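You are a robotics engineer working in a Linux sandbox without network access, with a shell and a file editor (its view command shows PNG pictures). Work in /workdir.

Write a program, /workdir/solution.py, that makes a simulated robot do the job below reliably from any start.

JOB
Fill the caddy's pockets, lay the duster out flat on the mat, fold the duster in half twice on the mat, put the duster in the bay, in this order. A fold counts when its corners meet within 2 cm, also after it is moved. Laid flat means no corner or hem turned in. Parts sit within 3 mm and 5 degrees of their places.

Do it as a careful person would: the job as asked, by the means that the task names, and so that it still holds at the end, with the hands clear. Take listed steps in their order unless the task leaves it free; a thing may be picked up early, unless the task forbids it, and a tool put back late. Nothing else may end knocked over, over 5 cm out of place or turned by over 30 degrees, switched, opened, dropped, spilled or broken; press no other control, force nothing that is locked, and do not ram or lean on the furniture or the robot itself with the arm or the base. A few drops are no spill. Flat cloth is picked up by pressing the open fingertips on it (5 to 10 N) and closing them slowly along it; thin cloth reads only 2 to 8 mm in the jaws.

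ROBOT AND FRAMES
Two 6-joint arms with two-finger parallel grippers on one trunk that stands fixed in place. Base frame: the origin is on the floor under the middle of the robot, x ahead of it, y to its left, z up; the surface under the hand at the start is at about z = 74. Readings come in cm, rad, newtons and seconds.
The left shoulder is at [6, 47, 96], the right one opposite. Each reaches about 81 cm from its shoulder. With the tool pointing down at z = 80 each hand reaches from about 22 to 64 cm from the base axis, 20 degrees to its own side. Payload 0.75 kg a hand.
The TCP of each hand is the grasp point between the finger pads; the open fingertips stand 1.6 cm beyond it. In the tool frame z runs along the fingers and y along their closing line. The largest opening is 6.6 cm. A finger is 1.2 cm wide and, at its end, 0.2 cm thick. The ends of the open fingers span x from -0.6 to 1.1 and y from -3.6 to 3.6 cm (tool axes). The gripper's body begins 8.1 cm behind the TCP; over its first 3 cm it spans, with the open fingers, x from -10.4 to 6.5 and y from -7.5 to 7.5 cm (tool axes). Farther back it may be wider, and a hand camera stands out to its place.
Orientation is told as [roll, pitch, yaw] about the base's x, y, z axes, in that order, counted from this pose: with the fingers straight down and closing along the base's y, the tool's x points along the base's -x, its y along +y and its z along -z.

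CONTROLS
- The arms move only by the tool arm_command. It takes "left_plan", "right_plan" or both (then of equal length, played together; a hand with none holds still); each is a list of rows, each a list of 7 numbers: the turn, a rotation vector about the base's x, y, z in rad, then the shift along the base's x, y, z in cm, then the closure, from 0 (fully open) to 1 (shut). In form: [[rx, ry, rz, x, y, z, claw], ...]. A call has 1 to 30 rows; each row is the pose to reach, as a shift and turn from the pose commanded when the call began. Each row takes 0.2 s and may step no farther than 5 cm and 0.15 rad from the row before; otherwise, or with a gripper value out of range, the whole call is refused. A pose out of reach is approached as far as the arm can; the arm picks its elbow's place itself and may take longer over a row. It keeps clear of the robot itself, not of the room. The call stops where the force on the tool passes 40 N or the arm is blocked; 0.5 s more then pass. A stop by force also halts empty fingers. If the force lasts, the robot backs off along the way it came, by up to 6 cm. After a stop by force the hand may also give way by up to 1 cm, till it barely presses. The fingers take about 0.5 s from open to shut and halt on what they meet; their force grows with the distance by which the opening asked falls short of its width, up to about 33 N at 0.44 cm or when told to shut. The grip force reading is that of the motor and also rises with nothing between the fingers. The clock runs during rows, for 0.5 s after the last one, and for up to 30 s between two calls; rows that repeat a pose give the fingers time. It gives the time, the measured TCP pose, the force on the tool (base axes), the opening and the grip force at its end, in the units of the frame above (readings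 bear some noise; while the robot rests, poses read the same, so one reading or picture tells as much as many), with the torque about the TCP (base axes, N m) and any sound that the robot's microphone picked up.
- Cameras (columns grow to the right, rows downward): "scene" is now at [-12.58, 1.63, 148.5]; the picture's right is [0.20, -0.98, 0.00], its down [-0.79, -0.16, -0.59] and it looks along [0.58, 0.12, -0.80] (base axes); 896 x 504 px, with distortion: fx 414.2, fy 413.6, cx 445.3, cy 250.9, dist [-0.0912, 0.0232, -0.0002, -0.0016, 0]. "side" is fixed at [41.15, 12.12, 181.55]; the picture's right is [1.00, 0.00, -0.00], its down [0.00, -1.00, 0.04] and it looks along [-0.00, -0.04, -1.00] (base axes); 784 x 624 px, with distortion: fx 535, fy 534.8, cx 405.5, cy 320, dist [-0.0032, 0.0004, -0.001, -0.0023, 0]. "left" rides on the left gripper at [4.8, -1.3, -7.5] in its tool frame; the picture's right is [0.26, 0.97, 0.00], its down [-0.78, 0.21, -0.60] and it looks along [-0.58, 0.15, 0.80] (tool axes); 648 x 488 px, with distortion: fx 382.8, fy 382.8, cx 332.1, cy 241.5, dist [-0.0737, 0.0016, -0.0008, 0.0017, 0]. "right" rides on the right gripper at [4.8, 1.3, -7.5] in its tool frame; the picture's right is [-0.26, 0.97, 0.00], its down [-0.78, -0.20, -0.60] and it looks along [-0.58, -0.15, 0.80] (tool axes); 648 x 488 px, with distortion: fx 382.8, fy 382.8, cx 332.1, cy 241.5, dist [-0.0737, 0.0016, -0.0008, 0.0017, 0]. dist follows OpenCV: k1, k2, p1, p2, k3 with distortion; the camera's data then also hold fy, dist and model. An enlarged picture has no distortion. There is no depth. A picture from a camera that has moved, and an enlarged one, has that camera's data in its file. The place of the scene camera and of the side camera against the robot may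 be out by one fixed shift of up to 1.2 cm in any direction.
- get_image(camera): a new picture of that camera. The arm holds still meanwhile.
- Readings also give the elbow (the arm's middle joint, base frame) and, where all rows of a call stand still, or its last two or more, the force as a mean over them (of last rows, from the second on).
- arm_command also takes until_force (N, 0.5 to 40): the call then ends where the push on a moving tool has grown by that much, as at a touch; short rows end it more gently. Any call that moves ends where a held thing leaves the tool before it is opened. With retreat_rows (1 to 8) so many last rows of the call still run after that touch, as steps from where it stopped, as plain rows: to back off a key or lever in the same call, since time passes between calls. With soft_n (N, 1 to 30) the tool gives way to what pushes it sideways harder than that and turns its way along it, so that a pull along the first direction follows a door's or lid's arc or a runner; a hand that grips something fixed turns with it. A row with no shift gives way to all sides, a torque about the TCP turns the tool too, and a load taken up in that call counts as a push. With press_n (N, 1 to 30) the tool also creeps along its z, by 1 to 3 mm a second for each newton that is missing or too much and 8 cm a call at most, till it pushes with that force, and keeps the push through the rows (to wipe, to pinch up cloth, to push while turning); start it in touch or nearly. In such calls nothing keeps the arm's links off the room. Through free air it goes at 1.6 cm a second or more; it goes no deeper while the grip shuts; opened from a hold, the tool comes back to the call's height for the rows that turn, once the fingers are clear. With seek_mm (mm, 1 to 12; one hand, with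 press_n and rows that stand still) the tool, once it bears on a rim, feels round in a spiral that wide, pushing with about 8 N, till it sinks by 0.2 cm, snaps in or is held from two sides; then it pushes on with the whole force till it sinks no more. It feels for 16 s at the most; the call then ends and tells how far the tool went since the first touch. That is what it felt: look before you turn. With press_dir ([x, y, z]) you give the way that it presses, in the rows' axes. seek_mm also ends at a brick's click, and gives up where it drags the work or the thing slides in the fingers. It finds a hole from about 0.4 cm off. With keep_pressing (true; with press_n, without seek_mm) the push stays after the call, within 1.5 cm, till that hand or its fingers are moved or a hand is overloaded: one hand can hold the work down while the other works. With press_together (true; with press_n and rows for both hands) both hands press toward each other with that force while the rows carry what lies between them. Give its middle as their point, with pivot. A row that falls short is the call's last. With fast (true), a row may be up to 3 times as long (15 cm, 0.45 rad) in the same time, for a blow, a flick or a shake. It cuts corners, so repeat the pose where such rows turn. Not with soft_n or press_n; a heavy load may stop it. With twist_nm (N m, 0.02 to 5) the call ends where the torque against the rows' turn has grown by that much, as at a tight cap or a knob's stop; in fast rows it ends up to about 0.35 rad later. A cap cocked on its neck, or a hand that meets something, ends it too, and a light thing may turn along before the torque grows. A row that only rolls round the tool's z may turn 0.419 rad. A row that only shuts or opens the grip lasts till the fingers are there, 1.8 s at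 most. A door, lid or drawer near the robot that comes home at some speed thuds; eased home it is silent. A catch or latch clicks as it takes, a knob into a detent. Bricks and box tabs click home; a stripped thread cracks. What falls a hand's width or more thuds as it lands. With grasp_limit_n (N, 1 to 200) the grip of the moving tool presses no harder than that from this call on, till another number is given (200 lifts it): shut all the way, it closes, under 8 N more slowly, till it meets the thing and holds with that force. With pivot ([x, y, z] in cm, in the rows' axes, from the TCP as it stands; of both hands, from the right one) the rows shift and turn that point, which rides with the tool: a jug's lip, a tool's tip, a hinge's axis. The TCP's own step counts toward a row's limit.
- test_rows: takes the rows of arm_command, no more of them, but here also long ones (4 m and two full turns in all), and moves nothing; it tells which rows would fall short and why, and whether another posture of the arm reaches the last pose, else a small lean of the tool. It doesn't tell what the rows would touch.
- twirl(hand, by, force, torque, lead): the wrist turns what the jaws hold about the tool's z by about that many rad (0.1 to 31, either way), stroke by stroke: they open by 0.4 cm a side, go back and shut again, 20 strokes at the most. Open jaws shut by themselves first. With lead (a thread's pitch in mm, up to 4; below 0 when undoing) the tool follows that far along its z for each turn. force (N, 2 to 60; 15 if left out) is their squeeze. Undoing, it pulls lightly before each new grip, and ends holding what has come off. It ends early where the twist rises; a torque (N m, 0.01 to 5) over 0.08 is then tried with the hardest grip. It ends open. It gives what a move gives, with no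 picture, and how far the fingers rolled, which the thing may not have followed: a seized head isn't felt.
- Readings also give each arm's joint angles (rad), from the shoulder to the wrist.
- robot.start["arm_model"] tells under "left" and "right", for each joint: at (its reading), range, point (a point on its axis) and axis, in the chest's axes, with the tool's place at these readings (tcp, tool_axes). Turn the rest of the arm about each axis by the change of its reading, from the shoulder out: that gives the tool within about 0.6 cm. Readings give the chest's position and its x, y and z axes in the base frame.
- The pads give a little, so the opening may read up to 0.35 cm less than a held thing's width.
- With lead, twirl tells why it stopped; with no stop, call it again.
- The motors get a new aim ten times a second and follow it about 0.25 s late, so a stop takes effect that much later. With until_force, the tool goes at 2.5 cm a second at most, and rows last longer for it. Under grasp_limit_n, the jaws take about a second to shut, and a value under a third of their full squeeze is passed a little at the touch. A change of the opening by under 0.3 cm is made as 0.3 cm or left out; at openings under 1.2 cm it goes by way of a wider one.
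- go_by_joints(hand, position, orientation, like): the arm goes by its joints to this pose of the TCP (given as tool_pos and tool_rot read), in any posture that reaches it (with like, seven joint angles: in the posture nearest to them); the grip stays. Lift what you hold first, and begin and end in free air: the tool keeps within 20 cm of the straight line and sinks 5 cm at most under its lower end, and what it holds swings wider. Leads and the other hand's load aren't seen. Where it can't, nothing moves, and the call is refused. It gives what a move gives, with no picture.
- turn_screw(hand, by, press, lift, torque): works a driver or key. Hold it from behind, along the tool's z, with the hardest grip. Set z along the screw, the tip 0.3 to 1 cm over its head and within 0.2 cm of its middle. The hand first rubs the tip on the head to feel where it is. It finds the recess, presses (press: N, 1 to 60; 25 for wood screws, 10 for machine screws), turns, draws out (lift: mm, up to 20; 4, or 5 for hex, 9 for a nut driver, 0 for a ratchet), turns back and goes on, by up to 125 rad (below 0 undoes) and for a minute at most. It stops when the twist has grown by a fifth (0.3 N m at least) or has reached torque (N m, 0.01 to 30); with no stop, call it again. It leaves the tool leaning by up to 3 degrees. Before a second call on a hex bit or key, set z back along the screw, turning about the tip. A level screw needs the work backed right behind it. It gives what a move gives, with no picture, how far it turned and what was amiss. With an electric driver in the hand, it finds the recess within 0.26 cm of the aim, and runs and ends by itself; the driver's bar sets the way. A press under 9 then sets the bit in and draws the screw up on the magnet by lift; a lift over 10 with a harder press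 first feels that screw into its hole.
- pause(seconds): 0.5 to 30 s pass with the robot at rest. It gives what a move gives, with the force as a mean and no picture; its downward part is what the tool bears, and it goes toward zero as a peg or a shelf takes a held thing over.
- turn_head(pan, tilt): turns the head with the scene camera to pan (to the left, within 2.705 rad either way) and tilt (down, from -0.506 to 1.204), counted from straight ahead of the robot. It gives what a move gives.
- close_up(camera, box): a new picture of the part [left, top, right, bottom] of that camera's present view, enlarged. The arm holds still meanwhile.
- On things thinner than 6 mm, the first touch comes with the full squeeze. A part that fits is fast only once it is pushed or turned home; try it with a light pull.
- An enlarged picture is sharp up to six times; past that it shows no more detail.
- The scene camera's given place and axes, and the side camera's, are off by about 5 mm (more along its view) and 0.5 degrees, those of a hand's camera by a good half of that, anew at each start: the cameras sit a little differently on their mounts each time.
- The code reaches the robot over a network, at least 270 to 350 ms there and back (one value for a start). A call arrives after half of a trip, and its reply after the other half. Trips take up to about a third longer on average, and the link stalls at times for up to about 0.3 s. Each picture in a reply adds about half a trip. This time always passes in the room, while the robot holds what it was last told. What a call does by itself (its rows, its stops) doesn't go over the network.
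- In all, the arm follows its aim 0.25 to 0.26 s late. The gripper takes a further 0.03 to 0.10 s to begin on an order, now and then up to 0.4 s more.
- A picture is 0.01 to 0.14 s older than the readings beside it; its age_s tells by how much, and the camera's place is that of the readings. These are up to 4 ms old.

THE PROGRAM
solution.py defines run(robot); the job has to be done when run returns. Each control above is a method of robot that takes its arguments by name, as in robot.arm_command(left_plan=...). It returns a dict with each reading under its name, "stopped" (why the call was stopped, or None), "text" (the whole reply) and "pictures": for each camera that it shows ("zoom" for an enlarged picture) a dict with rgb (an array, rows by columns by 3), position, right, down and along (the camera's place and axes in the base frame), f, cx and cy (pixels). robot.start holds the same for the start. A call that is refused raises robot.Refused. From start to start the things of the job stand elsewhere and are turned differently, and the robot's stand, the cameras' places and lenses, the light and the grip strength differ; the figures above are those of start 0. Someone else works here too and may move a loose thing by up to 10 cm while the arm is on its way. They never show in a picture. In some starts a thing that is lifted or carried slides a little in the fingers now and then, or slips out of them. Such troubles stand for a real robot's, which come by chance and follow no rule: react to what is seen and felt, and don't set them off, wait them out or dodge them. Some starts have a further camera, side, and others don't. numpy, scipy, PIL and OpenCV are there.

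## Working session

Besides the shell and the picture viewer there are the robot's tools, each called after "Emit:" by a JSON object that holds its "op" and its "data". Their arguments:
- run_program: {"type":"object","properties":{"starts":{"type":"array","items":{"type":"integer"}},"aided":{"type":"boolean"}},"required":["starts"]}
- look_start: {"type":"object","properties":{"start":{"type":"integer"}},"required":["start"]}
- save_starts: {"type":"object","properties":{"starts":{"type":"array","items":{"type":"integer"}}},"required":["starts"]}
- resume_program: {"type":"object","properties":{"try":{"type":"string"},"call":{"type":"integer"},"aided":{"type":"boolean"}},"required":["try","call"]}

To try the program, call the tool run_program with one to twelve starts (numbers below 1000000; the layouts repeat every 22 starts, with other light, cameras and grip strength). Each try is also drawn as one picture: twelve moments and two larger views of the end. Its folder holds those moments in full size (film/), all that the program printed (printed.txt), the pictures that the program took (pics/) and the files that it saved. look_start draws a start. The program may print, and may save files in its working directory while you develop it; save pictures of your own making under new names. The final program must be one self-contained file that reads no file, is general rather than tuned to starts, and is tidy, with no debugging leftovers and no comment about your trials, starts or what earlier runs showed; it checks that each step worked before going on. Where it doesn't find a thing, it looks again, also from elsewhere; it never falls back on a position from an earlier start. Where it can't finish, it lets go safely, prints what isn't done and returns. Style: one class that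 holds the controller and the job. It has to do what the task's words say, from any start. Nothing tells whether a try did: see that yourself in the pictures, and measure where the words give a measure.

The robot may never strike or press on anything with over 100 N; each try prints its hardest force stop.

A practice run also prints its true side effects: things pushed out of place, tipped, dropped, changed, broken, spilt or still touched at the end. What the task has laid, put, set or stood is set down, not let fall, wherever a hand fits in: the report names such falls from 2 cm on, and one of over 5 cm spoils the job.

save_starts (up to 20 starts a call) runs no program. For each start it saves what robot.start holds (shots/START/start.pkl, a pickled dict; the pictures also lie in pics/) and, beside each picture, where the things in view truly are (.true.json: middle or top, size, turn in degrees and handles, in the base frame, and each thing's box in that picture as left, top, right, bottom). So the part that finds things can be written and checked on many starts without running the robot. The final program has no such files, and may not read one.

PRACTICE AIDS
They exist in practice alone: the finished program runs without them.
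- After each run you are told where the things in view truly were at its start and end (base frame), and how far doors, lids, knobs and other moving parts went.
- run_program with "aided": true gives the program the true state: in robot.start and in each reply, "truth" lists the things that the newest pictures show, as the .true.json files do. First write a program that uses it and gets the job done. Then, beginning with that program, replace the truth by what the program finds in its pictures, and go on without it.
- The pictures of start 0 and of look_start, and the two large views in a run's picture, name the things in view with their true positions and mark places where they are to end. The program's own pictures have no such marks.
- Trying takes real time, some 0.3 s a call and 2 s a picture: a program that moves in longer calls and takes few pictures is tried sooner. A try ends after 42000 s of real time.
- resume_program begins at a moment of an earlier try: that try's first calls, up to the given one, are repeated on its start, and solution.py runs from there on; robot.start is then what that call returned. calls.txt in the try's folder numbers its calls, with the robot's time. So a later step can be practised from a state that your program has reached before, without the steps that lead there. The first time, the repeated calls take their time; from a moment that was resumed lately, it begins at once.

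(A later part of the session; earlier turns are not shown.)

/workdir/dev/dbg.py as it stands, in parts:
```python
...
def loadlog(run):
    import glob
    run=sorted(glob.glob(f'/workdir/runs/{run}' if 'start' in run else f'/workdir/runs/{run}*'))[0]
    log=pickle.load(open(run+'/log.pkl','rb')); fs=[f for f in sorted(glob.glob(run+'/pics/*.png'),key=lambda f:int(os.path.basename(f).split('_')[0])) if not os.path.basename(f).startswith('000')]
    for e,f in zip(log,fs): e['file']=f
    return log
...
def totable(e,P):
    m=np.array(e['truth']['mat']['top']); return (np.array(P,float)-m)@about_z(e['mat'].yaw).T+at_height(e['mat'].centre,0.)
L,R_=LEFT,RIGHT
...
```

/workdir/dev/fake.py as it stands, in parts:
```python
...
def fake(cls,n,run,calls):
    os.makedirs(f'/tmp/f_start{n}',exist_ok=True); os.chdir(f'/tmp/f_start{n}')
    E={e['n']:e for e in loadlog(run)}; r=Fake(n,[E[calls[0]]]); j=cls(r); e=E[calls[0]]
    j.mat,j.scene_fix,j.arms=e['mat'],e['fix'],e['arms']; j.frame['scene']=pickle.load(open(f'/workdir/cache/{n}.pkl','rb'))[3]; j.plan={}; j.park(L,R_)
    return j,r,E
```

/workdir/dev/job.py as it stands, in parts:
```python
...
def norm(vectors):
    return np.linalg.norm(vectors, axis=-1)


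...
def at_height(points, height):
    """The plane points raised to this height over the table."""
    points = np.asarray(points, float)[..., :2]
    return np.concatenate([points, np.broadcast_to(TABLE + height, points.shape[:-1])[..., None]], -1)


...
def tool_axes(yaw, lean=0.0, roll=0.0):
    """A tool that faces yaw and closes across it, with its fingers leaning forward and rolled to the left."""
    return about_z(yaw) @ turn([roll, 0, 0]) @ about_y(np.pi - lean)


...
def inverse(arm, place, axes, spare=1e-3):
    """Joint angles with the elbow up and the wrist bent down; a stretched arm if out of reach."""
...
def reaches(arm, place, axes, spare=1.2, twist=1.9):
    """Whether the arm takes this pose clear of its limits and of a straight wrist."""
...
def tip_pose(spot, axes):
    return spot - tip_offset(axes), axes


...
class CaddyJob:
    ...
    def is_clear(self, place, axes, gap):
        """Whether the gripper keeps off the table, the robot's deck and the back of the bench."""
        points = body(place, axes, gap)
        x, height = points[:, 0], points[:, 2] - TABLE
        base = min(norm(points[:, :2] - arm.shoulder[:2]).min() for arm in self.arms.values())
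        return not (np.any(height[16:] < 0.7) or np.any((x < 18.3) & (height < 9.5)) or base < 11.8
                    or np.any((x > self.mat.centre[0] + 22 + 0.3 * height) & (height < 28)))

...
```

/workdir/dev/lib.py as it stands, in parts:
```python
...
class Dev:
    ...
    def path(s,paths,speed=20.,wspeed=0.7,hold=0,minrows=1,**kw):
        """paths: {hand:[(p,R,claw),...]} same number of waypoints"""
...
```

View /workdir/v/s.png

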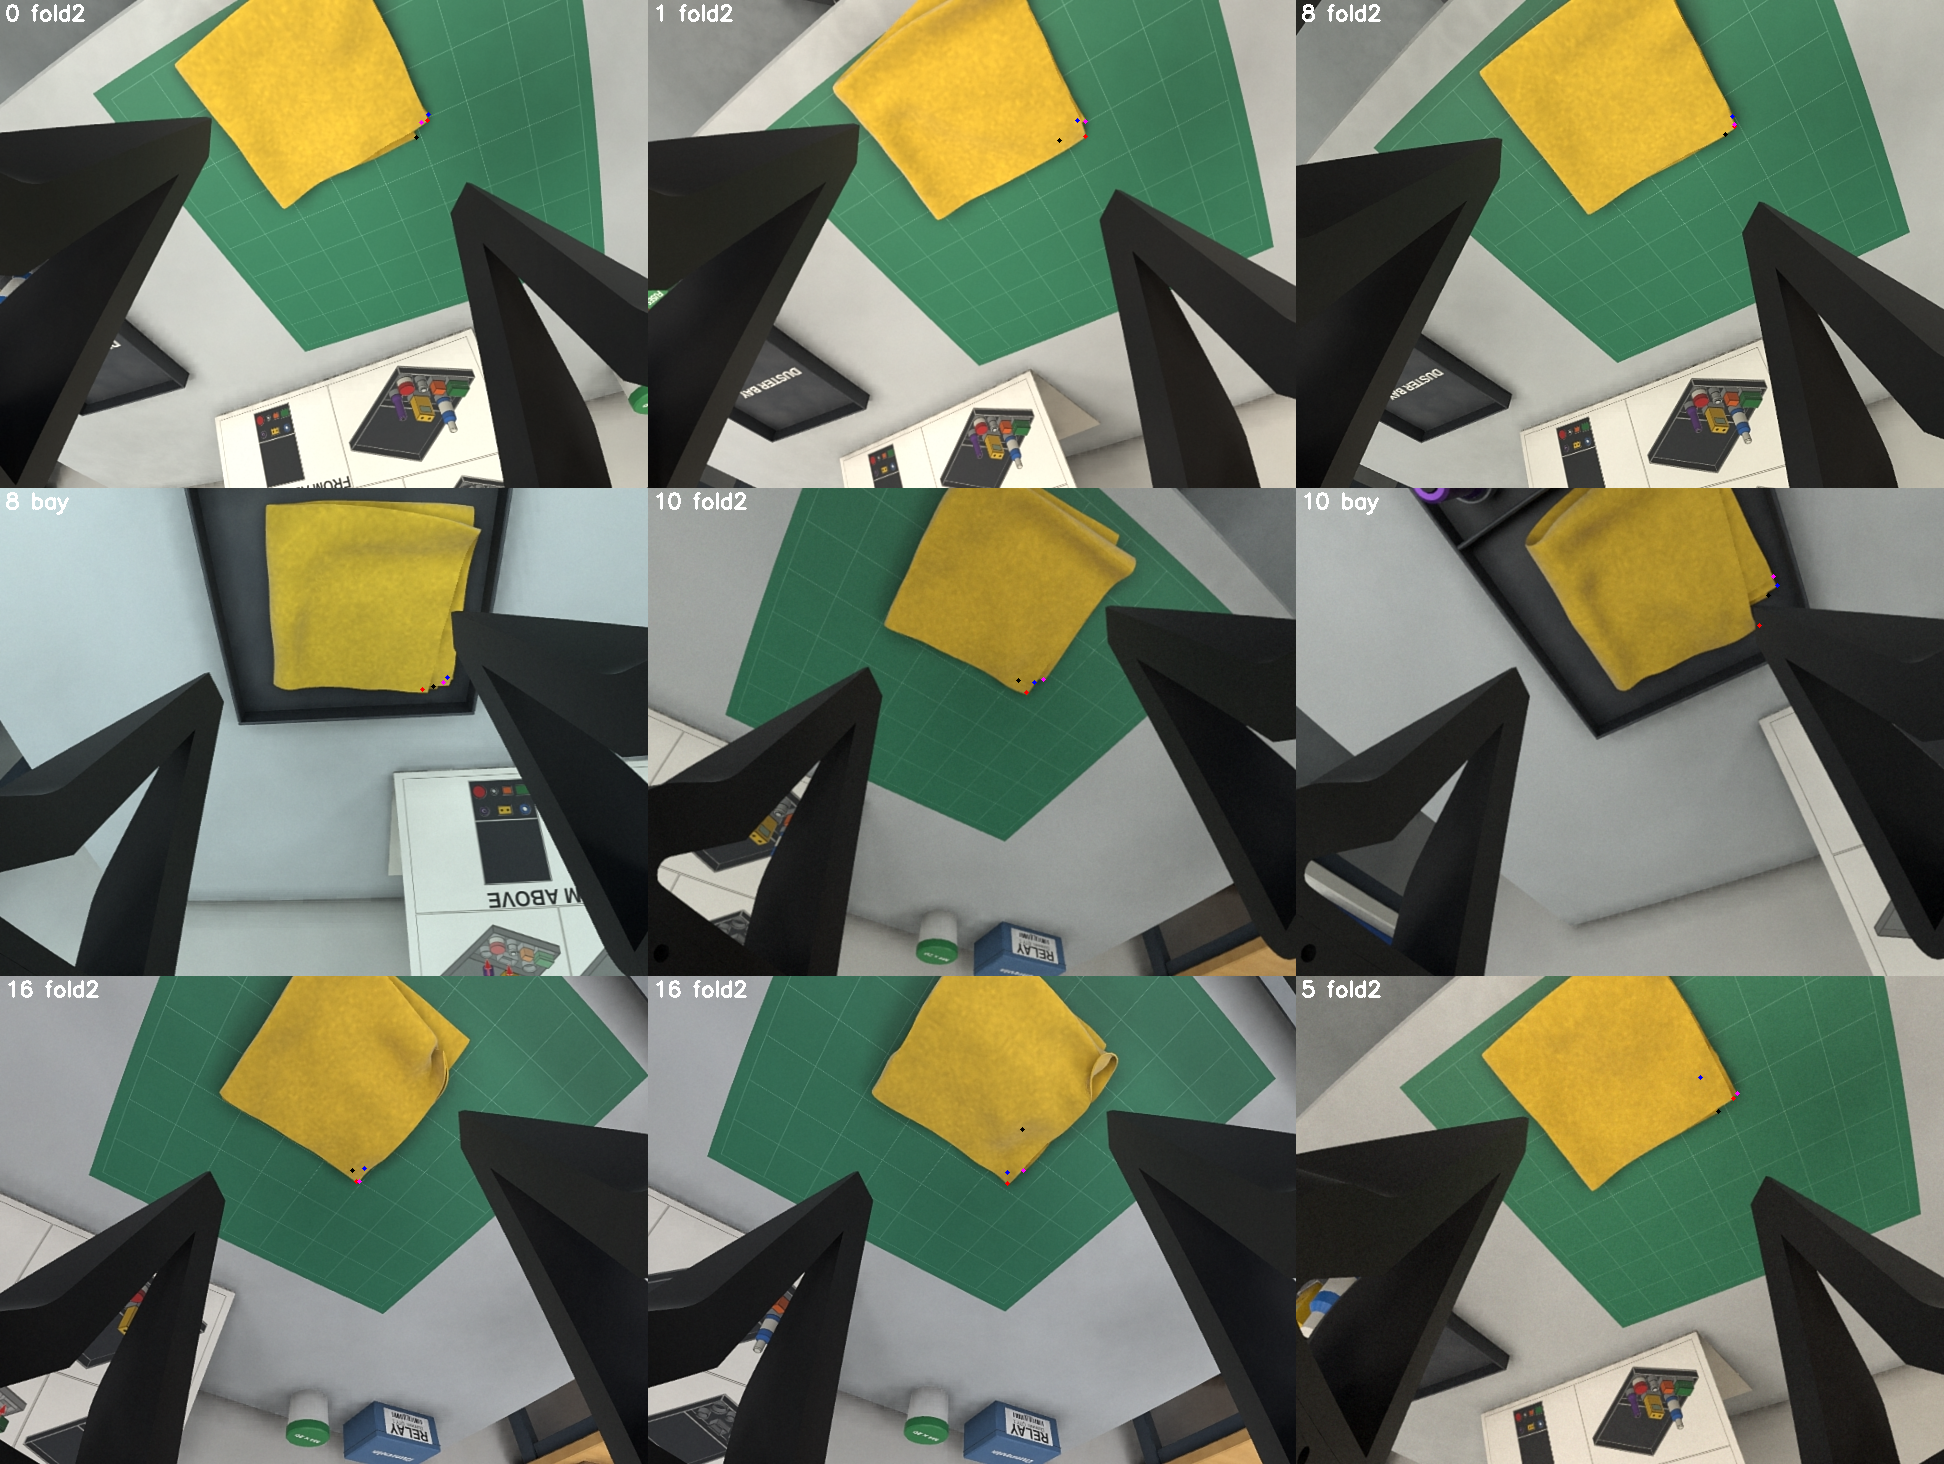

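```bash
cd /workdir; cat src/e_caddy.py | sed -n 1,140p; cat /tmp/t.py; cat dev/fake.py
```

```text
    # ------------------------------------------------------------ finding the parts

    def pocket_pose(self, part):
        return placed(self.caddy, [*part.pocket, FLOOR]), self.caddy[1]

    def is_seated(self, part):
        if part.name not in self.found:
            return False
        away, angle = mismatch(part, self.found[part.name], self.pocket_pose(part))
        return away < 0.45 and angle < 0.09

    def locate_caddy(self):
        """Find the caddy with the scene camera. The picture that shows it, or None."""
        for half in ([25, 26], [32, 50]):
            view = self.scene(np.vstack([at_height(square(self.mat.centre + [-1, -36], half), z) for z in (0, 9)]))
            fit = fit_caddy(view, self.caddy, 0.6) if self.caddy else None
            if fit is None or fit.quality < 0.4:
                fit = find_caddy(view, self.mat)
            if fit.quality > 0.3:
                self.caddy = fit.pose
                return view
        return None

    def recognise(self, view, hints):
        """Look in a picture for the missing parts: in their pockets, at their hints, standing, or fallen."""
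        for part in (part for part in PARTS if part.name not in self.found):
            best = fit_part(view, part, self.pocket_pose(part), 0.5, sunk=RIM)
            if part.name in hints:
                best = preferring(best, fit_part(view, part, hints[part.name], 0.8))
            expected = best
            for fallen in (False, True):
                if best.quality < 0.5:
                    best = preferring(best, find_part(view, part, self.mat, fallen))
            if best.quality < 0.4:
                best = preferring(best, fit_part(view, part, best.pose, 1.0, LOOSE))
            if best.quality > (0.3 if best is expected else 0.42):
                self.found[part.name] = best.pose
            elif best.quality > 0.25:
                hints.setdefault(part.name, best.pose)

    def viewpoint(self, hand, spot):
        """A pose from which the hand's camera has a free view of a spot on the bench, or None."""
        arm = self.arms[hand]
        for lean in sorted(np.arange(-0.6, 0.8, 0.1), key=abs):
            axes = tool_axes(heading(spot[:2] - arm.shoulder[:2]), lean)
            place = at_height(spot, 2.0) - axes @ (HAND_CAMERA + [-9, 0, 29])
            if place[2] > TABLE + 14 and reaches(arm, place, axes) and self.is_clear(place, axes, FULL_GAP):
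                return place, axes
        return None

    def survey(self):
        """Find the caddy and the parts, with the hand's camera where the scene camera leaves a doubt."""
        view = self.locate_caddy()
        if view is None:
            return False
        hints, self.found = self.found, {}
        self.recognise(view, hints)
        hints.update({name: self.found.pop(name) for name in self.doubted if name in self.found})
        self.doubted.clear()
        spots = [pose[0] for name, pose in hints.items() if name not in self.found]
        spots += [self.mat.centre + [x, y] for y in (-26, -54, 2) for x in (-18, -6, 6, 17)]
        if len(self.found) < len(PARTS):
            for pose in filter(None, (self.viewpoint(RIGHT, spot) for spot in spots)):
                self.move(RIGHT, *pose, FULL_GAP, speed=22, rest=3)
                self.recognise(self.glance(RIGHT), hints)
                if len(self.found) == len(PARTS):
                    break
            self.park(RIGHT)
        return True

    # ------------------------------------------------------------ planning

    def blocks(self, besides=None):
        """All that stands on the bench, as blocks (pose, half widths, height)."""
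        parts = [part for part in PARTS if part.name in self.found and part is not besides]
        return [(self.found[part.name], part.half, part.height) for part in parts] + caddy_blocks(self.caddy)

    def room(self, pose, gap, blocks):
        """How far the gripper keeps from the blocks; below zero where it can't be at all."""
        points = body(*pose, gap)
        return clearance(points, blocks) if self.is_clear(*pose, gap) and points[:, 2].min() > TABLE + 0.1 else -1.0

    def pose_cost(self, hand, pose, gap, blocks):
        """How awkward a pose is for the arm and among the blocks; infinite if it won't do."""
        arm = self.arms[hand]
        room = self.room(pose, gap, blocks) if reaches(arm, *pose, 1.5) else -1.0
        if room < 0.15 or not reaches(arm, pose[0] + 3 * UP, pose[1]):
            return np.inf
        stretch = norm(pose[0] - arm.hand * pose[1][:, 2] - arm.shoulder)
        return (np.arccos(np.clip(-pose[1][2, 2], -1, 1)) + 0.6 * max(1.6 - room, 0) ** 2
                + 0.08 * max(stretch - 55, 0) + 0.5 * max(0.6 - inverse(arm, *pose)[4], 0))

    def can_approach(self, hand, pose, gap):
        start = pose[0] + drawn_back(pose), pose[1]
        return reaches(self.arms[hand], *start, 0.5) and self.is_clear(*start, gap)

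    def plan_move(self, hand, part, targets, rim=0.0, skews=(0.0,)):
        """The easiest grip that takes the part from where it is to one of the target poses, or None.

        With skews the fingers may also close askew on a box, and turn it into line.
        """
        blocks, source, best = self.blocks(part), self.found[part.name], None
        for grip, width in grips(part):
            gap = min(width + 2.2, FULL_GAP)
            put, target = min(((self.pose_cost(hand, joined(target, grip), width + 1.0, blocks), target)
                               for target in targets), key=itemgetter(0))
            for spin, skew in product(spins(part), skews if put < np.inf else ()):
                take = joined((spin[0], about_z(skew) @ spin[1]), grip)
                cost = put + 2 * abs(skew) + self.pose_cost(hand, joined(source, take), gap, blocks)
                if cost < (best.cost if best else np.inf) and self.can_approach(hand, joined(source, take), gap):
                    best = Bag(hand=hand, part=part, take=take, grip=grip, width=width, gap=gap, target=target,
                               rim=rim, cost=cost, held=None)
        return best

    def plan_seating(self, part):
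        return self.plan_move(RIGHT, part, [joined(self.pocket_pose(part), spin) for spin in spins(part)], RIM - FLOOR)

    def plan_aside(self, hand, part):
        """A move to a free spot near the right arm: upright if that can be, else turned so that it can."""
        if self.handled[part.name] > 2:
            return None
        spots = self.mat.centre + np.mgrid[-14:13:2.0, -29:-5:2.0].reshape(2, -1).T
        shoulder, pose = self.arms[RIGHT].shoulder[:2], self.found[part.name]
        crowd = cdist(spots, [other[0][:2] for other in self.found.values()]).min(1)
        free = block_distance(within(self.caddy, at_height(spots, 1.0)), CADDY_HALF, CADDY_HEIGHT)
        costs = 0.25 * np.abs(norm(spots - shoulder) - 42) + np.maximum(32 - spots[:, 0], 0) - np.minimum(crowd, 12)
        spots = spots[np.argsort(costs + 100 * ((free < 5) | (crowd < 6)))][:40:8]
        options = [(at_height(spot, 0.0), np.eye(3)) for spot in spots]
        if pose[1][2, 2] < 0.5:
            turned = [about_z(heading(shoulder - spot) - heading(pose[1][:, 2])) @ pose[1] for spot in spots]
            options += [(at_height(spot, pose[0][2] - TABLE) - part.height / 2 * axes[:, 2], axes)
                        for spot, axes in zip(spots, turned)]
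        skews = np.linspace(-0.6, 0.6, 7) if len(part.half) > 1 else (0.0,)
        plans = (self.plan_move(hand, part, [joined(option, spin) for spin in spins(part, option[1][2, 2] > 0.5)],
                                skews=skews) for option in options)
        return next(filter(None, plans), None)

    def plan_next(self, loose):
        """Seat a part, front row first; or else set it, or a part in its way, where it can be gripped."""
import sys; sys.path.insert(0,'/workdir/dev')
from fake import *
from z1 import *
for n,run,flat,strip,packet in((11,'048_start11',220,237,264),(14,'048_start14',101,117,None),(8,'048_start8',None,None,None)):
    E={e['n']:e for e in loadlog(run)}; D=[k for k,e in E.items() if e['tag']=='duster']
    op=lambda k:E[k]['truth']['duster']['lies_open']
    flat=flat or max(D,key=op); strip=strip or min(D,key=lambda k:abs(op(k)-.5)+(k<flat)); packet=packet or min(D,key=lambda k:abs(op(k)-.26)+(k<flat))
    j,r,E=fake(Z,n,run,[flat]); config(j,n); j.caddy=(at_height(j.mat.centre+[-.8,-46.5],0.),np.eye(3)); j.found={p.name:j.pocket_pose(p) for p in PARTS}
    t=time.time(); passes=[]
    for k in D[:9]:
        r.pics=[E[k]]; d=j.see_duster(); passes.append((j.open_further(d,passes),d.area))
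    r.pics=[E[flat]]; d=j.see_duster()
    for k in range(4): j.bend_back(d.shape,k)
    P=j.first_fold_pinches(d.shape); j.note('flat',P is not None)
    j.far,j.near=[0,1],[2,3]
    if P: j.fold_lengthwise(P)
    r.pics=[E[strip]]; sh=j.see_shape(); j.err1('f1'); j.fold_across(sh)
    r.pics=[E[packet]]; sh=j.see_shape(); j.err4('x'); j.tidy(sh); j.tidy(sh); j.scoop(R_,sh); j.lay_in_bay(sh)
    b=Bag(**vars(sh)); b.corners=square(j.bay_centre()+[0,1.5],7.3); b.yaw=0; j.note(j.back_to_mat(b),j.back_to_mat(b)); j.packet_look('x')
    print(n,time.time()-t,''.join(l.split(']',1)[1][:150].rstrip()+'\n' for l in open('log.txt') if not any(w in l for w in('ERR','  at ','saved','  up ','quad','LOOK','down','width','pair'))))
"a kinematic stand-in for the robot, to catch errors in dev code"
import sys; sys.path.insert(0,'/workdir/dev')
from dbg import *
class Fake:
    def __init__(s,n,pics):
        s.start=pickle.load(open(f'/workdir/shots/{n}/start.pkl','rb')); s.st={k:v for k,v in s.start.items() if k!='pictures'}; s.pics=pics; s.rows=0
    def reply(s,**k): return {**s.st,'stopped':None,'text':'','pictures':{},**k}
    def arm_command(s,**k):
        for h in SIDE:
            if h+'_plan' in k:
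                P=np.array(k[h+'_plan']); assert len(P)<=30; D=np.diff(np.vstack([np.zeros(7),P]),axis=0); assert norm(D[:,3:6]).max()<5.01
                r=P[-1]; s.st[h+'_tool_pos']=np.array(s.st[h+'_tool_pos'])+r[3:6]
                s.st[h+'_tool_rot']=(Rotation.from_rotvec(r[:3])*Rotation.from_euler('xyz',s.st[h+'_tool_rot'])).as_euler('xyz')
                s.st[h+'_opening']=max(.4,(1-r[6])*FULL_GAP); s.st[h+'_grasp_force']=30
        s.st['t']+=.2*len(P)+.9; return s.reply()
    def pause(s,seconds): return s.reply()
    def turn_head(s,**k): return s.reply()
    def get_image(s,camera,**k):
        e=s.pics[0]; return s.reply(pictures={camera:{**e['pic'],'rgb':cv2.imread(e['file'])[:,:,::-1].copy()}},truth=list(e['truth'].values()))
    def close_up(s,camera,box):
        r=s.get_image(camera); r['pictures']['zoom']=r['pictures'][camera]; return r
def fake(cls,n,run,calls):
    os.makedirs(f'/tmp/f_start{n}',exist_ok=True); os.chdir(f'/tmp/f_start{n}')
    E={e['n']:e for e in loadlog(run)}; r=Fake(n,[E[calls[0]]]); j=cls(r); e=E[calls[0]]
    j.mat,j.scene_fix,j.arms=e['mat'],e['fix'],e['arms']; j.frame['scene']=pickle.load(open(f'/workdir/cache/{n}.pkl','rb'))[3]; j.plan={}; j.park(L,R_)
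    return j,r,E
```

```bash
cd /workdir; cat > /tmp/cz.py <<'E'
import sys,re; sys.path.insert(0,'/workdir/dev')
from dbg import *
num=sys.argv[1]
for s in map(int,sys.argv[2:]):
    log=loadlog(f'{num}_start{s}'); txt=open(f'/workdir/runs/{num}_start{s}/log.txt').read().split('\n')
    ev=[(int(re.match(r'\[(\d+)',l).group(1)),l.split('] ',1)[1]) for l in txt if re.search(r'\] (PASS|FOLD1)',l)]
    out=[]
    E=[e for e in log if e['tag']=='duster']
    for e,nx in zip(E,E[1:]+[None]):
        C=totable(e,e['truth']['duster']['own_corners']); D=norm(C[:,None]-C[None])
        k=[t for n,t in ev if n>=e['n'] and (nx is None or n<nx['n'])]
        k=k[0].split()[-1] if k else '-'
        if np.sort(D[np.triu_indices(4,1)]).min()<24: out.append(k[0]); continue
        o=np.argsort(-C[:,0]); far=sorted(o[:2],key=lambda k:-C[k,1]); near=sorted(o[2:],key=lambda k:-C[k,1])
        out.append('\n   n%d FL%.1f FR%.1f NL%.1f NR%.1f  %s'%(e['n'],*(C[far+near,2]-74),k))
    print(s,' '.join(out))
E
python3 /tmp/cz.py 052 0 1 6 9 13 16
```

```text
0 t t r r r t t r r r r t h t h 
   n450 FL0.1 FR0.1 NL0.1 NR0.1  FOLD1 - - - - r r r r r 
   n613 FL0.2 FR0.1 NL0.1 NR0.1  hem 
   n630 FL0.1 FR0.1 NL0.1 NR0.1  FOLD1 - r 
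   n663 FL0.3 FR0.1 NL0.1 NR0.1  hem 
   n680 FL0.2 FR0.2 NL0.1 NR0.1  -
1 t r r r 
   n200 FL0.1 FR0.1 NL-2.0 NR0.1  bend 
   n207 FL0.1 FR0.1 NL-2.0 NR0.1  hem r t t r r r t h 
   n393 FL0.3 FR0.7 NL0.5 NR2.5  bend 
   n406 FL0.3 FR0.7 NL0.5 NR1.1  hem 
   n423 FL0.5 FR0.1 NL0.5 NR0.1  turn h 
   n457 FL0.1 FR0.1 NL0.1 NR0.1  FOLD1 - - - - r r r r 
   n604 FL0.9 FR0.1 NL0.6 NR1.0  rough 
   n623 FL0.1 FR0.1 NL0.9 NR0.7  turn h 
   n662 FL0.1 FR0.1 NL0.4 NR0.1  hem 
   n677 FL0.1 FR0.1 NL0.5 NR0.1  turn -
6 t r r 
   n196 FL2.0 FR0.1 NL0.1 NR0.1  bend 
   n208 FL2.0 FR0.1 NL0.1 NR0.1  hem 
   n230 FL1.7 FR0.3 NL0.1 NR0.6  hem 
   n253 FL1.7 FR0.1 NL0.1 NR0.1  FOLD1 - - r 
   n302 FL0.1 FR0.2 NL0.1 NR0.1  hem 
   n318 FL0.1 FR0.1 NL0.1 NR0.1  hem 
   n336 FL0.1 FR0.1 NL0.3 NR0.1  FOLD1 - - r 
   n387 FL0.1 FR0.1 NL0.2 NR0.1  turn h 
   n427 FL0.1 FR1.7 NL0.1 NR0.7  bend 
   n440 FL0.1 FR1.5 NL0.1 NR0.6  hem 
   n458 FL0.1 FR1.9 NL0.1 NR0.1  FOLD1 - r 
   n492 FL0.1 FR0.8 NL0.1 NR0.7  hem 
   n509 FL0.1 FR0.9 NL0.1 NR0.6  FOLD1 - - r 
   n559 FL0.1 FR0.7 NL0.1 NR1.1  hem 
   n576 FL0.2 FR0.8 NL0.1 NR0.2  hem 
   n592 FL0.1 FR0.8 NL0.1 NR0.2  FOLD1 - - r 
   n641 FL0.1 FR0.9 NL0.1 NR0.2  hem 
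   n658 FL0.1 FR0.9 NL0.1 NR1.1  FOLD1 - - r r -
9 t r r 
   n193 FL0.1 FR0.1 NL0.1 NR0.1  hem 
   n210 FL0.1 FR0.1 NL0.1 NR0.2  hem 
   n227 FL0.1 FR0.1 NL0.5 NR0.2  FOLD1 - - r r 
   n300 FL0.1 FR0.4 NL0.1 NR0.7  hem 
   n318 FL0.1 FR0.3 NL0.1 NR0.6  hem 
   n335 FL0.1 FR0.2 NL0.1 NR0.5  turn h 
   n369 FL1.7 FR0.5 NL0.1 NR1.4  FOLD1 - - - - r r r t r 
   n546 FL1.3 FR0.4 NL0.1 NR1.4  hem 
   n563 FL1.3 FR0.3 NL0.1 NR0.4  FOLD1 - - - - - - r r 
   n726 FL0.1 FR1.7 NL0.3 NR0.5  hem 
   n742 FL0.1 FR1.8 NL0.9 NR1.0  hem 
   n759 FL0.1 FR1.8 NL0.8 NR0.3  FOLD1 - - -
13 t r r 
   n192 FL0.9 FR0.1 NL0.1 NR0.2  hem 
   n210 FL0.9 FR0.1 NL0.1 NR0.1  hem 
   n233 FL0.7 FR0.1 NL0.1 NR0.1  turn h 
   n282 FL2.0 FR0.1 NL0.1 NR0.2  bend 
   n295 FL1.4 FR0.1 NL0.1 NR0.2  turn h 
   n329 FL0.5 FR0.1 NL0.1 NR0.1  bend 
   n337 FL0.3 FR0.1 NL0.1 NR0.1  hem 
   n352 FL0.6 FR0.1 NL0.1 NR0.4  rough 
   n371 FL0.3 FR0.2 NL0.1 NR0.1  turn h 
   n405 FL1.7 FR1.1 NL0.2 NR0.1  FOLD1 - - r r r r 
   n518 FL0.1 FR0.4 NL0.1 NR0.1  hem 
   n535 FL0.1 FR0.4 NL0.1 NR0.1  hem 
   n552 FL0.1 FR0.4 NL0.1 NR0.1  turn h 
   n601 FL0.1 FR2.8 NL1.5 NR0.2  bend 
   n613 FL0.1 FR2.9 NL1.0 NR0.1  hem 
   n631 FL0.1 FR2.5 NL0.1 NR0.1  FOLD1 - - - r r -
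16 t r r r r h 
   n279 FL0.1 FR0.1 NL0.1 NR0.3  hem 
   n296 FL0.1 FR0.1 NL0.1 NR0.1  bend 
   n304 FL0.1 FR0.1 NL0.1 NR0.1  FOLD1 - - r 
   n352 FL0.1 FR0.4 NL0.1 NR0.1  hem 
   n369 FL0.1 FR0.9 NL0.1 NR0.1  hem 
   n386 FL0.1 FR0.8 NL0.1 NR0.3  FOLD1 - - - - r r r 
   n508 FL0.3 FR0.1 NL0.1 NR0.6  hem 
   n525 FL0.7 FR0.1 NL0.1 NR0.5  hem t h 
   n582 FL1.3 FR0.1 NL0.1 NR0.1  hem 
   n601 FL1.1 FR0.1 NL0.1 NR0.6  FOLD1 - r 
   n641 FL0.6 FR0.1 NL0.2 NR0.4  hem 
   n659 FL0.6 FR0.1 NL0.2 NR0.1  hem 
   n682 FL0.6 FR0.1 NL0.2 NR0.1  FOLD1 - - - -
```

```bash
cd /workdir; cat > /tmp/r.py <<'E'
import sys; sys.path.insert(0,'/workdir/dev')
from fake import *
from z1 import *
E={e['n']:e for e in loadlog('052_start9')}
j,r,E=fake(Z,9,'052_start9',[227]); print(j.arms[L].limits)
def q(h,spot,z,axes):
    p=tip_pose(at_height(np.array(spot,float),z),axes); a=j.arms[h]; Q=inverse(a,*p)
    return f"{'ok ' if reaches(a,*p) else 'NO '}{'' if j.is_clear(*p,0.) else 'HIT'}{Q[3]:.1f},{Q[4]:.1f},{Q[5]:.1f} d{norm(p[0]-20*axes[:,2]-a.shoulder):.0f}"
j.mat.centre=np.array([49.6,14])
print('fold1')
for h,ys in((L,(4,12.5,24,29)),(R_,(-21,-12.5,-1,4))):
  for y in ys:
    for x,z in((53,15.5),(48,11.5),(42,9.5),(35,4.5)):
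        print(h,y,x,z,[q(h,(x,y),z,tool_axes(-SIDE[h]*np.pi/2,.3,SIDE[h]*ro)) for ro in(0,.5,.9,1.2,1.5)])
print('fold2')
for h,ys in((L,(7,12)),(R_,(-18,-6,2))):
  for y in ys:
    for b,z in((22,16),(19,12.5),(7,8.5),(0,1.2)):
        print(h,y,b,z,[q(h,(39,y+b),z,tool_axes(0,0,ro)) for ro in(0,.5,.8,1.2,1.5)])
E
python3 /tmp/r.py
```

```text
[[-3.05  3.05]
 [-1.82  1.22]
 [ 0.03  3.11]
 [-3.05  3.05]
 [-1.83  2.2 ]
 [-3.05  3.05]]
fold1
left 4 53 15.5 ['NO 0.2,1.6,-0.9 d62', 'ok -0.2,0.8,-0.8 d54', 'ok -1.1,0.4,0.1 d49', 'NO -2.0,0.6,0.8 d46', 'NO -2.3,1.0,1.1 d46']
left 4 48 11.5 ['ok 0.2,1.2,-0.9 d57', 'ok -0.3,0.6,-0.6 d50', 'ok -1.5,0.5,0.5 d45', 'NO -2.0,0.7,1.0 d44', 'NO -2.3,1.1,1.2 d44']
left 4 42 9.5 ['ok 0.2,1.0,-0.9 d53', 'ok -0.5,0.5,-0.3 d46', 'ok -1.6,0.6,0.8 d42', 'NO -2.0,0.9,1.1 d41', 'NO HIT-2.2,1.2,1.2 d41']
left 4 35 4.5 ['ok 0.3,0.7,-0.8 d47', 'ok -0.8,0.4,0.2 d42', 'ok -1.7,0.7,1.0 d40', 'NO HIT-1.9,1.0,1.2 d40', 'NO HIT-2.0,1.3,1.3 d41']
left 12.5 53 15.5 ['ok 0.3,1.3,-1.1 d57', 'ok -0.1,0.6,-0.9 d48', 'ok -1.5,0.3,0.4 d43', 'NO -2.3,0.6,1.1 d40', 'NO -2.5,1.0,1.3 d39']
left 12.5 48 11.5 ['ok 0.3,1.1,-1.1 d52', 'ok -0.2,0.4,-0.7 d44', 'NO -1.9,0.4,0.9 d39', 'NO -2.3,0.8,1.3 d37', 'NO -2.5,1.2,1.4 d37']
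left 12.5 42 9.5 ['ok 0.3,0.9,-1.1 d47', 'ok -0.5,0.3,-0.4 d39', 'NO -2.0,0.5,1.1 d35', 'NO -2.2,0.9,1.3 d33', 'NO HIT-2.3,1.3,1.4 d34']
left 12.5 35 4.5 ['ok 0.4,0.6,-1.1 d41', 'NO -1.2,0.2,0.5 d35', 'NO -2.1,0.7,1.4 d32', 'NO HIT-2.1,1.1,1.5 d32', 'NO HIT-2.1,1.5,1.5 d34']
left 24 53 15.5 ['ok 0.3,1.2,-1.3 d52', 'ok 0.2,0.5,-1.3 d43', 'NO -2.4,0.2,1.2 d36', 'NO -2.8,0.7,1.5 d32', 'NO -2.8,1.1,1.5 d32']
left 24 48 11.5 ['ok 0.3,1.0,-1.3 d47', 'ok 0.1,0.3,-1.3 d37', 'NO -2.6,0.4,1.4 d31', 'NO -2.7,0.9,1.5 d28', 'NO -2.8,1.4,1.5 d29']
left 24 42 9.5 ['ok 0.4,0.8,-1.4 d41', 'NO -0.1,0.1,-1.0 d32', 'NO -2.6,0.5,1.5 d26', 'NO -2.6,1.1,1.6 d24', 'NO HIT-2.6,1.5,1.6 d25']
left 24 35 4.5 ['ok 0.5,0.6,-1.4 d34', 'NO -2.5,0.2,1.5 d26', 'NO -2.5,0.8,1.7 d22', 'NO HIT-2.4,1.3,1.8 d22', 'NO HIT-2.3,1.7,1.8 d25']
left 29 53 15.5 ['ok 0.3,1.2,-1.4 d51', 'ok 0.3,0.5,-1.5 d41', 'NO -3.1,0.2,1.8 d34', 'NO -3.0,0.7,1.6 d30', 'NO -3.0,1.2,1.5 d29']
left 29 48 11.5 ['ok 0.3,1.0,-1.5 d45', 'ok 0.4,0.3,-1.6 d35', 'NO -3.0,0.4,1.7 d29', 'NO -2.9,0.9,1.6 d26', 'NO -2.9,1.4,1.6 d26']
left 29 42 9.5 ['ok 0.4,0.8,-1.5 d39', 'NO 0.5,0.1,-1.7 d29', 'NO -2.9,0.6,1.7 d23', 'NO -2.8,1.1,1.7 d21', 'NO HIT-2.8,1.7,1.7 d22']
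left 29 35 4.5 ['ok 0.5,0.6,-1.6 d32', 'NO -3.1,0.2,2.0 d23', 'NO HIT-2.7,0.9,1.8 d18', 'NO HIT-2.6,1.5,1.8 d18', 'NO HIT-2.4,1.9,1.9 d22']
right -21 53 15.5 ['ok 0.3,1.2,-1.2 d53', 'ok 0.1,0.5,-1.2 d44', 'NO -2.1,0.2,0.9 d37', 'NO -2.6,0.6,1.4 d34', 'NO -2.8,1.1,1.4 d33']
right -21 48 11.5 ['ok 0.3,1.0,-1.3 d48', 'ok 0.0,0.3,-1.1 d39', 'NO -2.4,0.4,1.3 d33', 'NO -2.6,0.8,1.5 d30', 'NO -2.7,1.3,1.5 d31']
right -21 42 9.5 ['ok 0.4,0.8,-1.3 d42', 'NO -0.3,0.2,-0.7 d34', 'NO -2.4,0.5,1.4 d28', 'NO -2.5,1.0,1.5 d27', 'NO HIT-2.5,1.5,1.6 d27']
right -21 35 4.5 ['ok 0.5,0.6,-1.3 d36', 'NO -2.1,0.2,1.2 d28', 'NO -2.4,0.8,1.6 d24', 'NO HIT-2.3,1.2,1.7 d24', 'NO HIT-2.3,1.6,1.7 d27']
right -12.5 53 15.5 ['ok 0.3,1.3,-1.1 d57', 'ok -0.1,0.6,-0.9 d48', 'ok -1.5,0.3,0.4 d43', 'NO -2.3,0.6,1.1 d40', 'NO -2.5,1.0,1.3 d39']
right -12.5 48 11.5 ['ok 0.3,1.1,-1.1 d52', 'ok -0.2,0.4,-0.7 d44', 'NO -1.9,0.4,0.9 d39', 'NO -2.3,0.8,1.3 d37', 'NO -2.5,1.2,1.4 d37']
right -12.5 42 9.5 ['ok 0.3,0.9,-1.1 d47', 'ok -0.5,0.3,-0.4 d39', 'NO -2.0,0.5,1.1 d35', 'NO -2.2,0.9,1.3 d33', 'NO HIT-2.3,1.3,1.4 d34']
right -12.5 35 4.5 ['ok 0.4,0.6,-1.1 d41', 'ok -1.2,0.2,0.5 d35', 'NO -2.1,0.7,1.4 d32', 'NO HIT-2.1,1.1,1.5 d32', 'NO HIT-2.1,1.5,1.5 d34']
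right -1 53 15.5 ['NO 0.2,1.6,-0.8 d64', 'ok -0.2,0.8,-0.7 d56', 'ok -1.0,0.5,-0.0 d51', 'NO -1.8,0.6,0.7 d49', 'NO -2.2,0.9,1.0 d48']
right -1 48 11.5 ['NO 0.2,1.3,-0.8 d59', 'ok -0.3,0.7,-0.6 d52', 'ok -1.3,0.5,0.4 d48', 'NO -1.9,0.7,0.9 d46', 'NO -2.2,1.1,1.1 d46']
right -1 42 9.5 ['ok 0.2,1.1,-0.8 d55', 'ok -0.4,0.6,-0.3 d48', 'ok -1.5,0.6,0.6 d45', 'NO -1.9,0.9,1.0 d44', 'NO HIT-2.1,1.2,1.1 d44']
right -1 35 4.5 ['ok 0.2,0.8,-0.8 d50', 'ok -0.7,0.4,0.1 d45', 'ok -1.6,0.7,0.9 d43', 'NO HIT-1.9,1.0,1.1 d43', 'NO HIT-2.0,1.3,1.2 d44']
right 4 53 15.5 ['NO 0.2,1.6,-0.8 d67', 'NO -0.2,1.1,-0.7 d60', 'ok -0.9,0.6,-0.2 d55', 'ok -1.6,0.7,0.5 d53', 'NO -2.1,0.9,0.8 d52']
right 4 48 11.5 ['NO 0.2,1.5,-0.7 d63', 'ok -0.3,0.8,-0.5 d56', 'ok -1.1,0.6,0.2 d52', 'ok -1.8,0.7,0.7 d51', 'NO -2.1,1.0,0.9 d51']
right 4 42 9.5 ['ok 0.2,1.2,-0.7 d59', 'ok -0.4,0.7,-0.3 d53', 'ok -1.3,0.6,0.4 d49', 'ok -1.8,0.8,0.8 d48', 'NO HIT-2.0,1.1,1.0 d49']
right 4 35 4.5 ['ok 0.2,0.9,-0.7 d54', 'ok -0.6,0.6,-0.0 d49', 'ok -1.4,0.7,0.7 d47', 'ok HIT-1.8,1.0,1.0 d47', 'NO HIT-1.9,1.3,1.1 d48']
fold2
left 7 22 16 ['ok -0.0,1.1,0.5 d41', 'ok -0.4,1.5,0.8 d46', 'ok -0.5,1.7,0.9 d48', 'ok -0.7,2.0,0.9 d51', 'NO -0.9,2.2,0.9 d52']
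left 7 19 12.5 ['ok -0.0,1.0,0.6 d41', 'ok -0.4,1.4,0.9 d47', 'ok -0.5,1.7,0.9 d50', 'ok -0.7,2.0,0.9 d53', 'NO -0.9,2.2,0.9 d55']
left 7 7 8.5 ['ok -0.0,1.1,0.8 d48', 'ok -0.3,1.6,1.0 d55', 'ok -0.5,2.0,0.9 d59', 'NO -0.8,2.4,0.6 d63', 'NO -1.2,2.5,0.5 d65']
left 7 0 1.2 ['ok -0.0,1.0,0.9 d52', 'NO -0.3,1.9,1.0 d60', 'NO -0.5,2.1,0.9 d65', 'NO HIT-0.7,2.4,0.8 d70', 'NO HIT-1.0,2.5,0.6 d73']
left 12 22 16 ['ok -0.0,1.1,0.4 d39', 'ok -0.4,1.4,0.7 d43', 'ok -0.6,1.6,0.9 d45', 'ok -0.8,1.9,0.9 d47', 'ok -0.9,2.1,1.0 d48']
left 12 19 12.5 ['ok -0.0,1.0,0.4 d39', 'ok -0.4,1.4,0.8 d44', 'ok -0.5,1.6,0.9 d46', 'ok -0.7,1.9,1.0 d49', 'NO -0.9,2.1,1.0 d51']
left 12 7 8.5 ['ok -0.0,1.0,0.7 d44', 'ok -0.3,1.5,0.9 d51', 'ok -0.5,1.8,1.0 d55', 'NO -0.7,2.2,0.8 d59', 'NO -1.2,2.5,0.4 d61']
left 12 0 1.2 ['ok -0.0,0.9,0.8 d48', 'ok -0.3,1.6,1.0 d56', 'NO -0.5,2.1,0.9 d61', 'NO HIT-0.8,2.4,0.8 d66', 'NO HIT-1.0,2.5,0.6 d68']
right -18 22 16 ['NO -0.0,1.8,1.0 d63', 'ok 0.4,1.0,0.7 d54', 'ok 0.9,0.7,0.2 d49', 'ok 1.8,0.8,-0.6 d45', 'NO 2.1,1.1,-1.0 d45']
right -18 19 12.5 ['NO -0.0,1.6,1.0 d60', 'ok 0.4,0.8,0.6 d51', 'ok 1.0,0.6,0.0 d47', 'ok 1.8,0.8,-0.8 d43', 'NO 2.1,1.1,-1.1 d43']
right -18 7 8.5 ['ok -0.0,1.1,0.8 d50', 'ok 0.6,0.7,0.2 d42', 'ok 1.3,0.7,-0.5 d39', 'ok 1.8,1.0,-1.0 d37', 'ok 1.9,1.4,-1.2 d38']
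right -18 0 1.2 ['ok -0.0,0.8,0.7 d44', 'ok 0.9,0.6,-0.3 d38', 'ok 1.5,0.7,-0.9 d36', 'ok HIT1.7,1.1,-1.3 d37', 'ok HIT1.8,1.5,-1.4 d39']
right -6 22 16 ['NO -0.0,1.8,1.1 d73', 'NO 0.3,1.3,1.0 d64', 'ok 0.6,0.9,0.7 d59', 'ok 1.5,0.6,-0.2 d54', 'NO 2.1,0.8,-0.8 d53']
right -6 19 12.5 ['NO -0.0,1.7,1.1 d70', 'NO 0.3,1.3,1.0 d61', 'ok 0.7,0.7,0.5 d56', 'ok 1.7,0.6,-0.5 d52', 'NO 2.2,0.9,-0.9 d51']
right -6 7 8.5 ['ok -0.0,1.5,1.0 d59', 'ok 0.5,0.8,0.6 d51', 'ok 1.1,0.6,-0.1 d47', 'ok 1.9,0.9,-0.9 d44', 'NO 2.1,1.2,-1.1 d44']
right -6 0 1.2 ['ok -0.0,1.1,0.9 d53', 'ok 0.7,0.6,0.2 d45', 'ok 1.5,0.6,-0.6 d42', 'ok HIT1.9,1.0,-1.1 d41', 'NO HIT2.1,1.3,-1.3 d43']
right 2 22 16 ['NO -0.0,1.8,1.1 d80', 'NO 0.2,1.3,1.1 d70', 'NO 0.4,1.0,0.9 d65', 'NO 0.9,0.7,0.5 d61', 'NO 1.8,0.6,-0.3 d60']
right 2 19 12.5 ['NO -0.0,1.7,1.1 d77', 'NO 0.3,1.3,1.0 d67', 'NO 0.5,1.0,0.9 d62', 'ok 1.4,0.6,0.0 d58', 'NO 2.0,0.7,-0.6 d58']
right 2 7 8.5 ['NO -0.0,1.7,1.0 d66', 'ok 0.4,0.9,0.8 d57', 'ok 0.9,0.6,0.2 d52', 'ok 1.9,0.7,-0.7 d49', 'NO 2.2,1.0,-1.0 d49']
right 2 0 1.2 ['NO -0.0,1.4,1.0 d59', 'ok 0.5,0.6,0.5 d51', 'ok 1.3,0.5,-0.3 d48', 'NO HIT2.0,0.9,-1.0 d46', 'NO HIT2.2,1.2,-1.2 d47']
```

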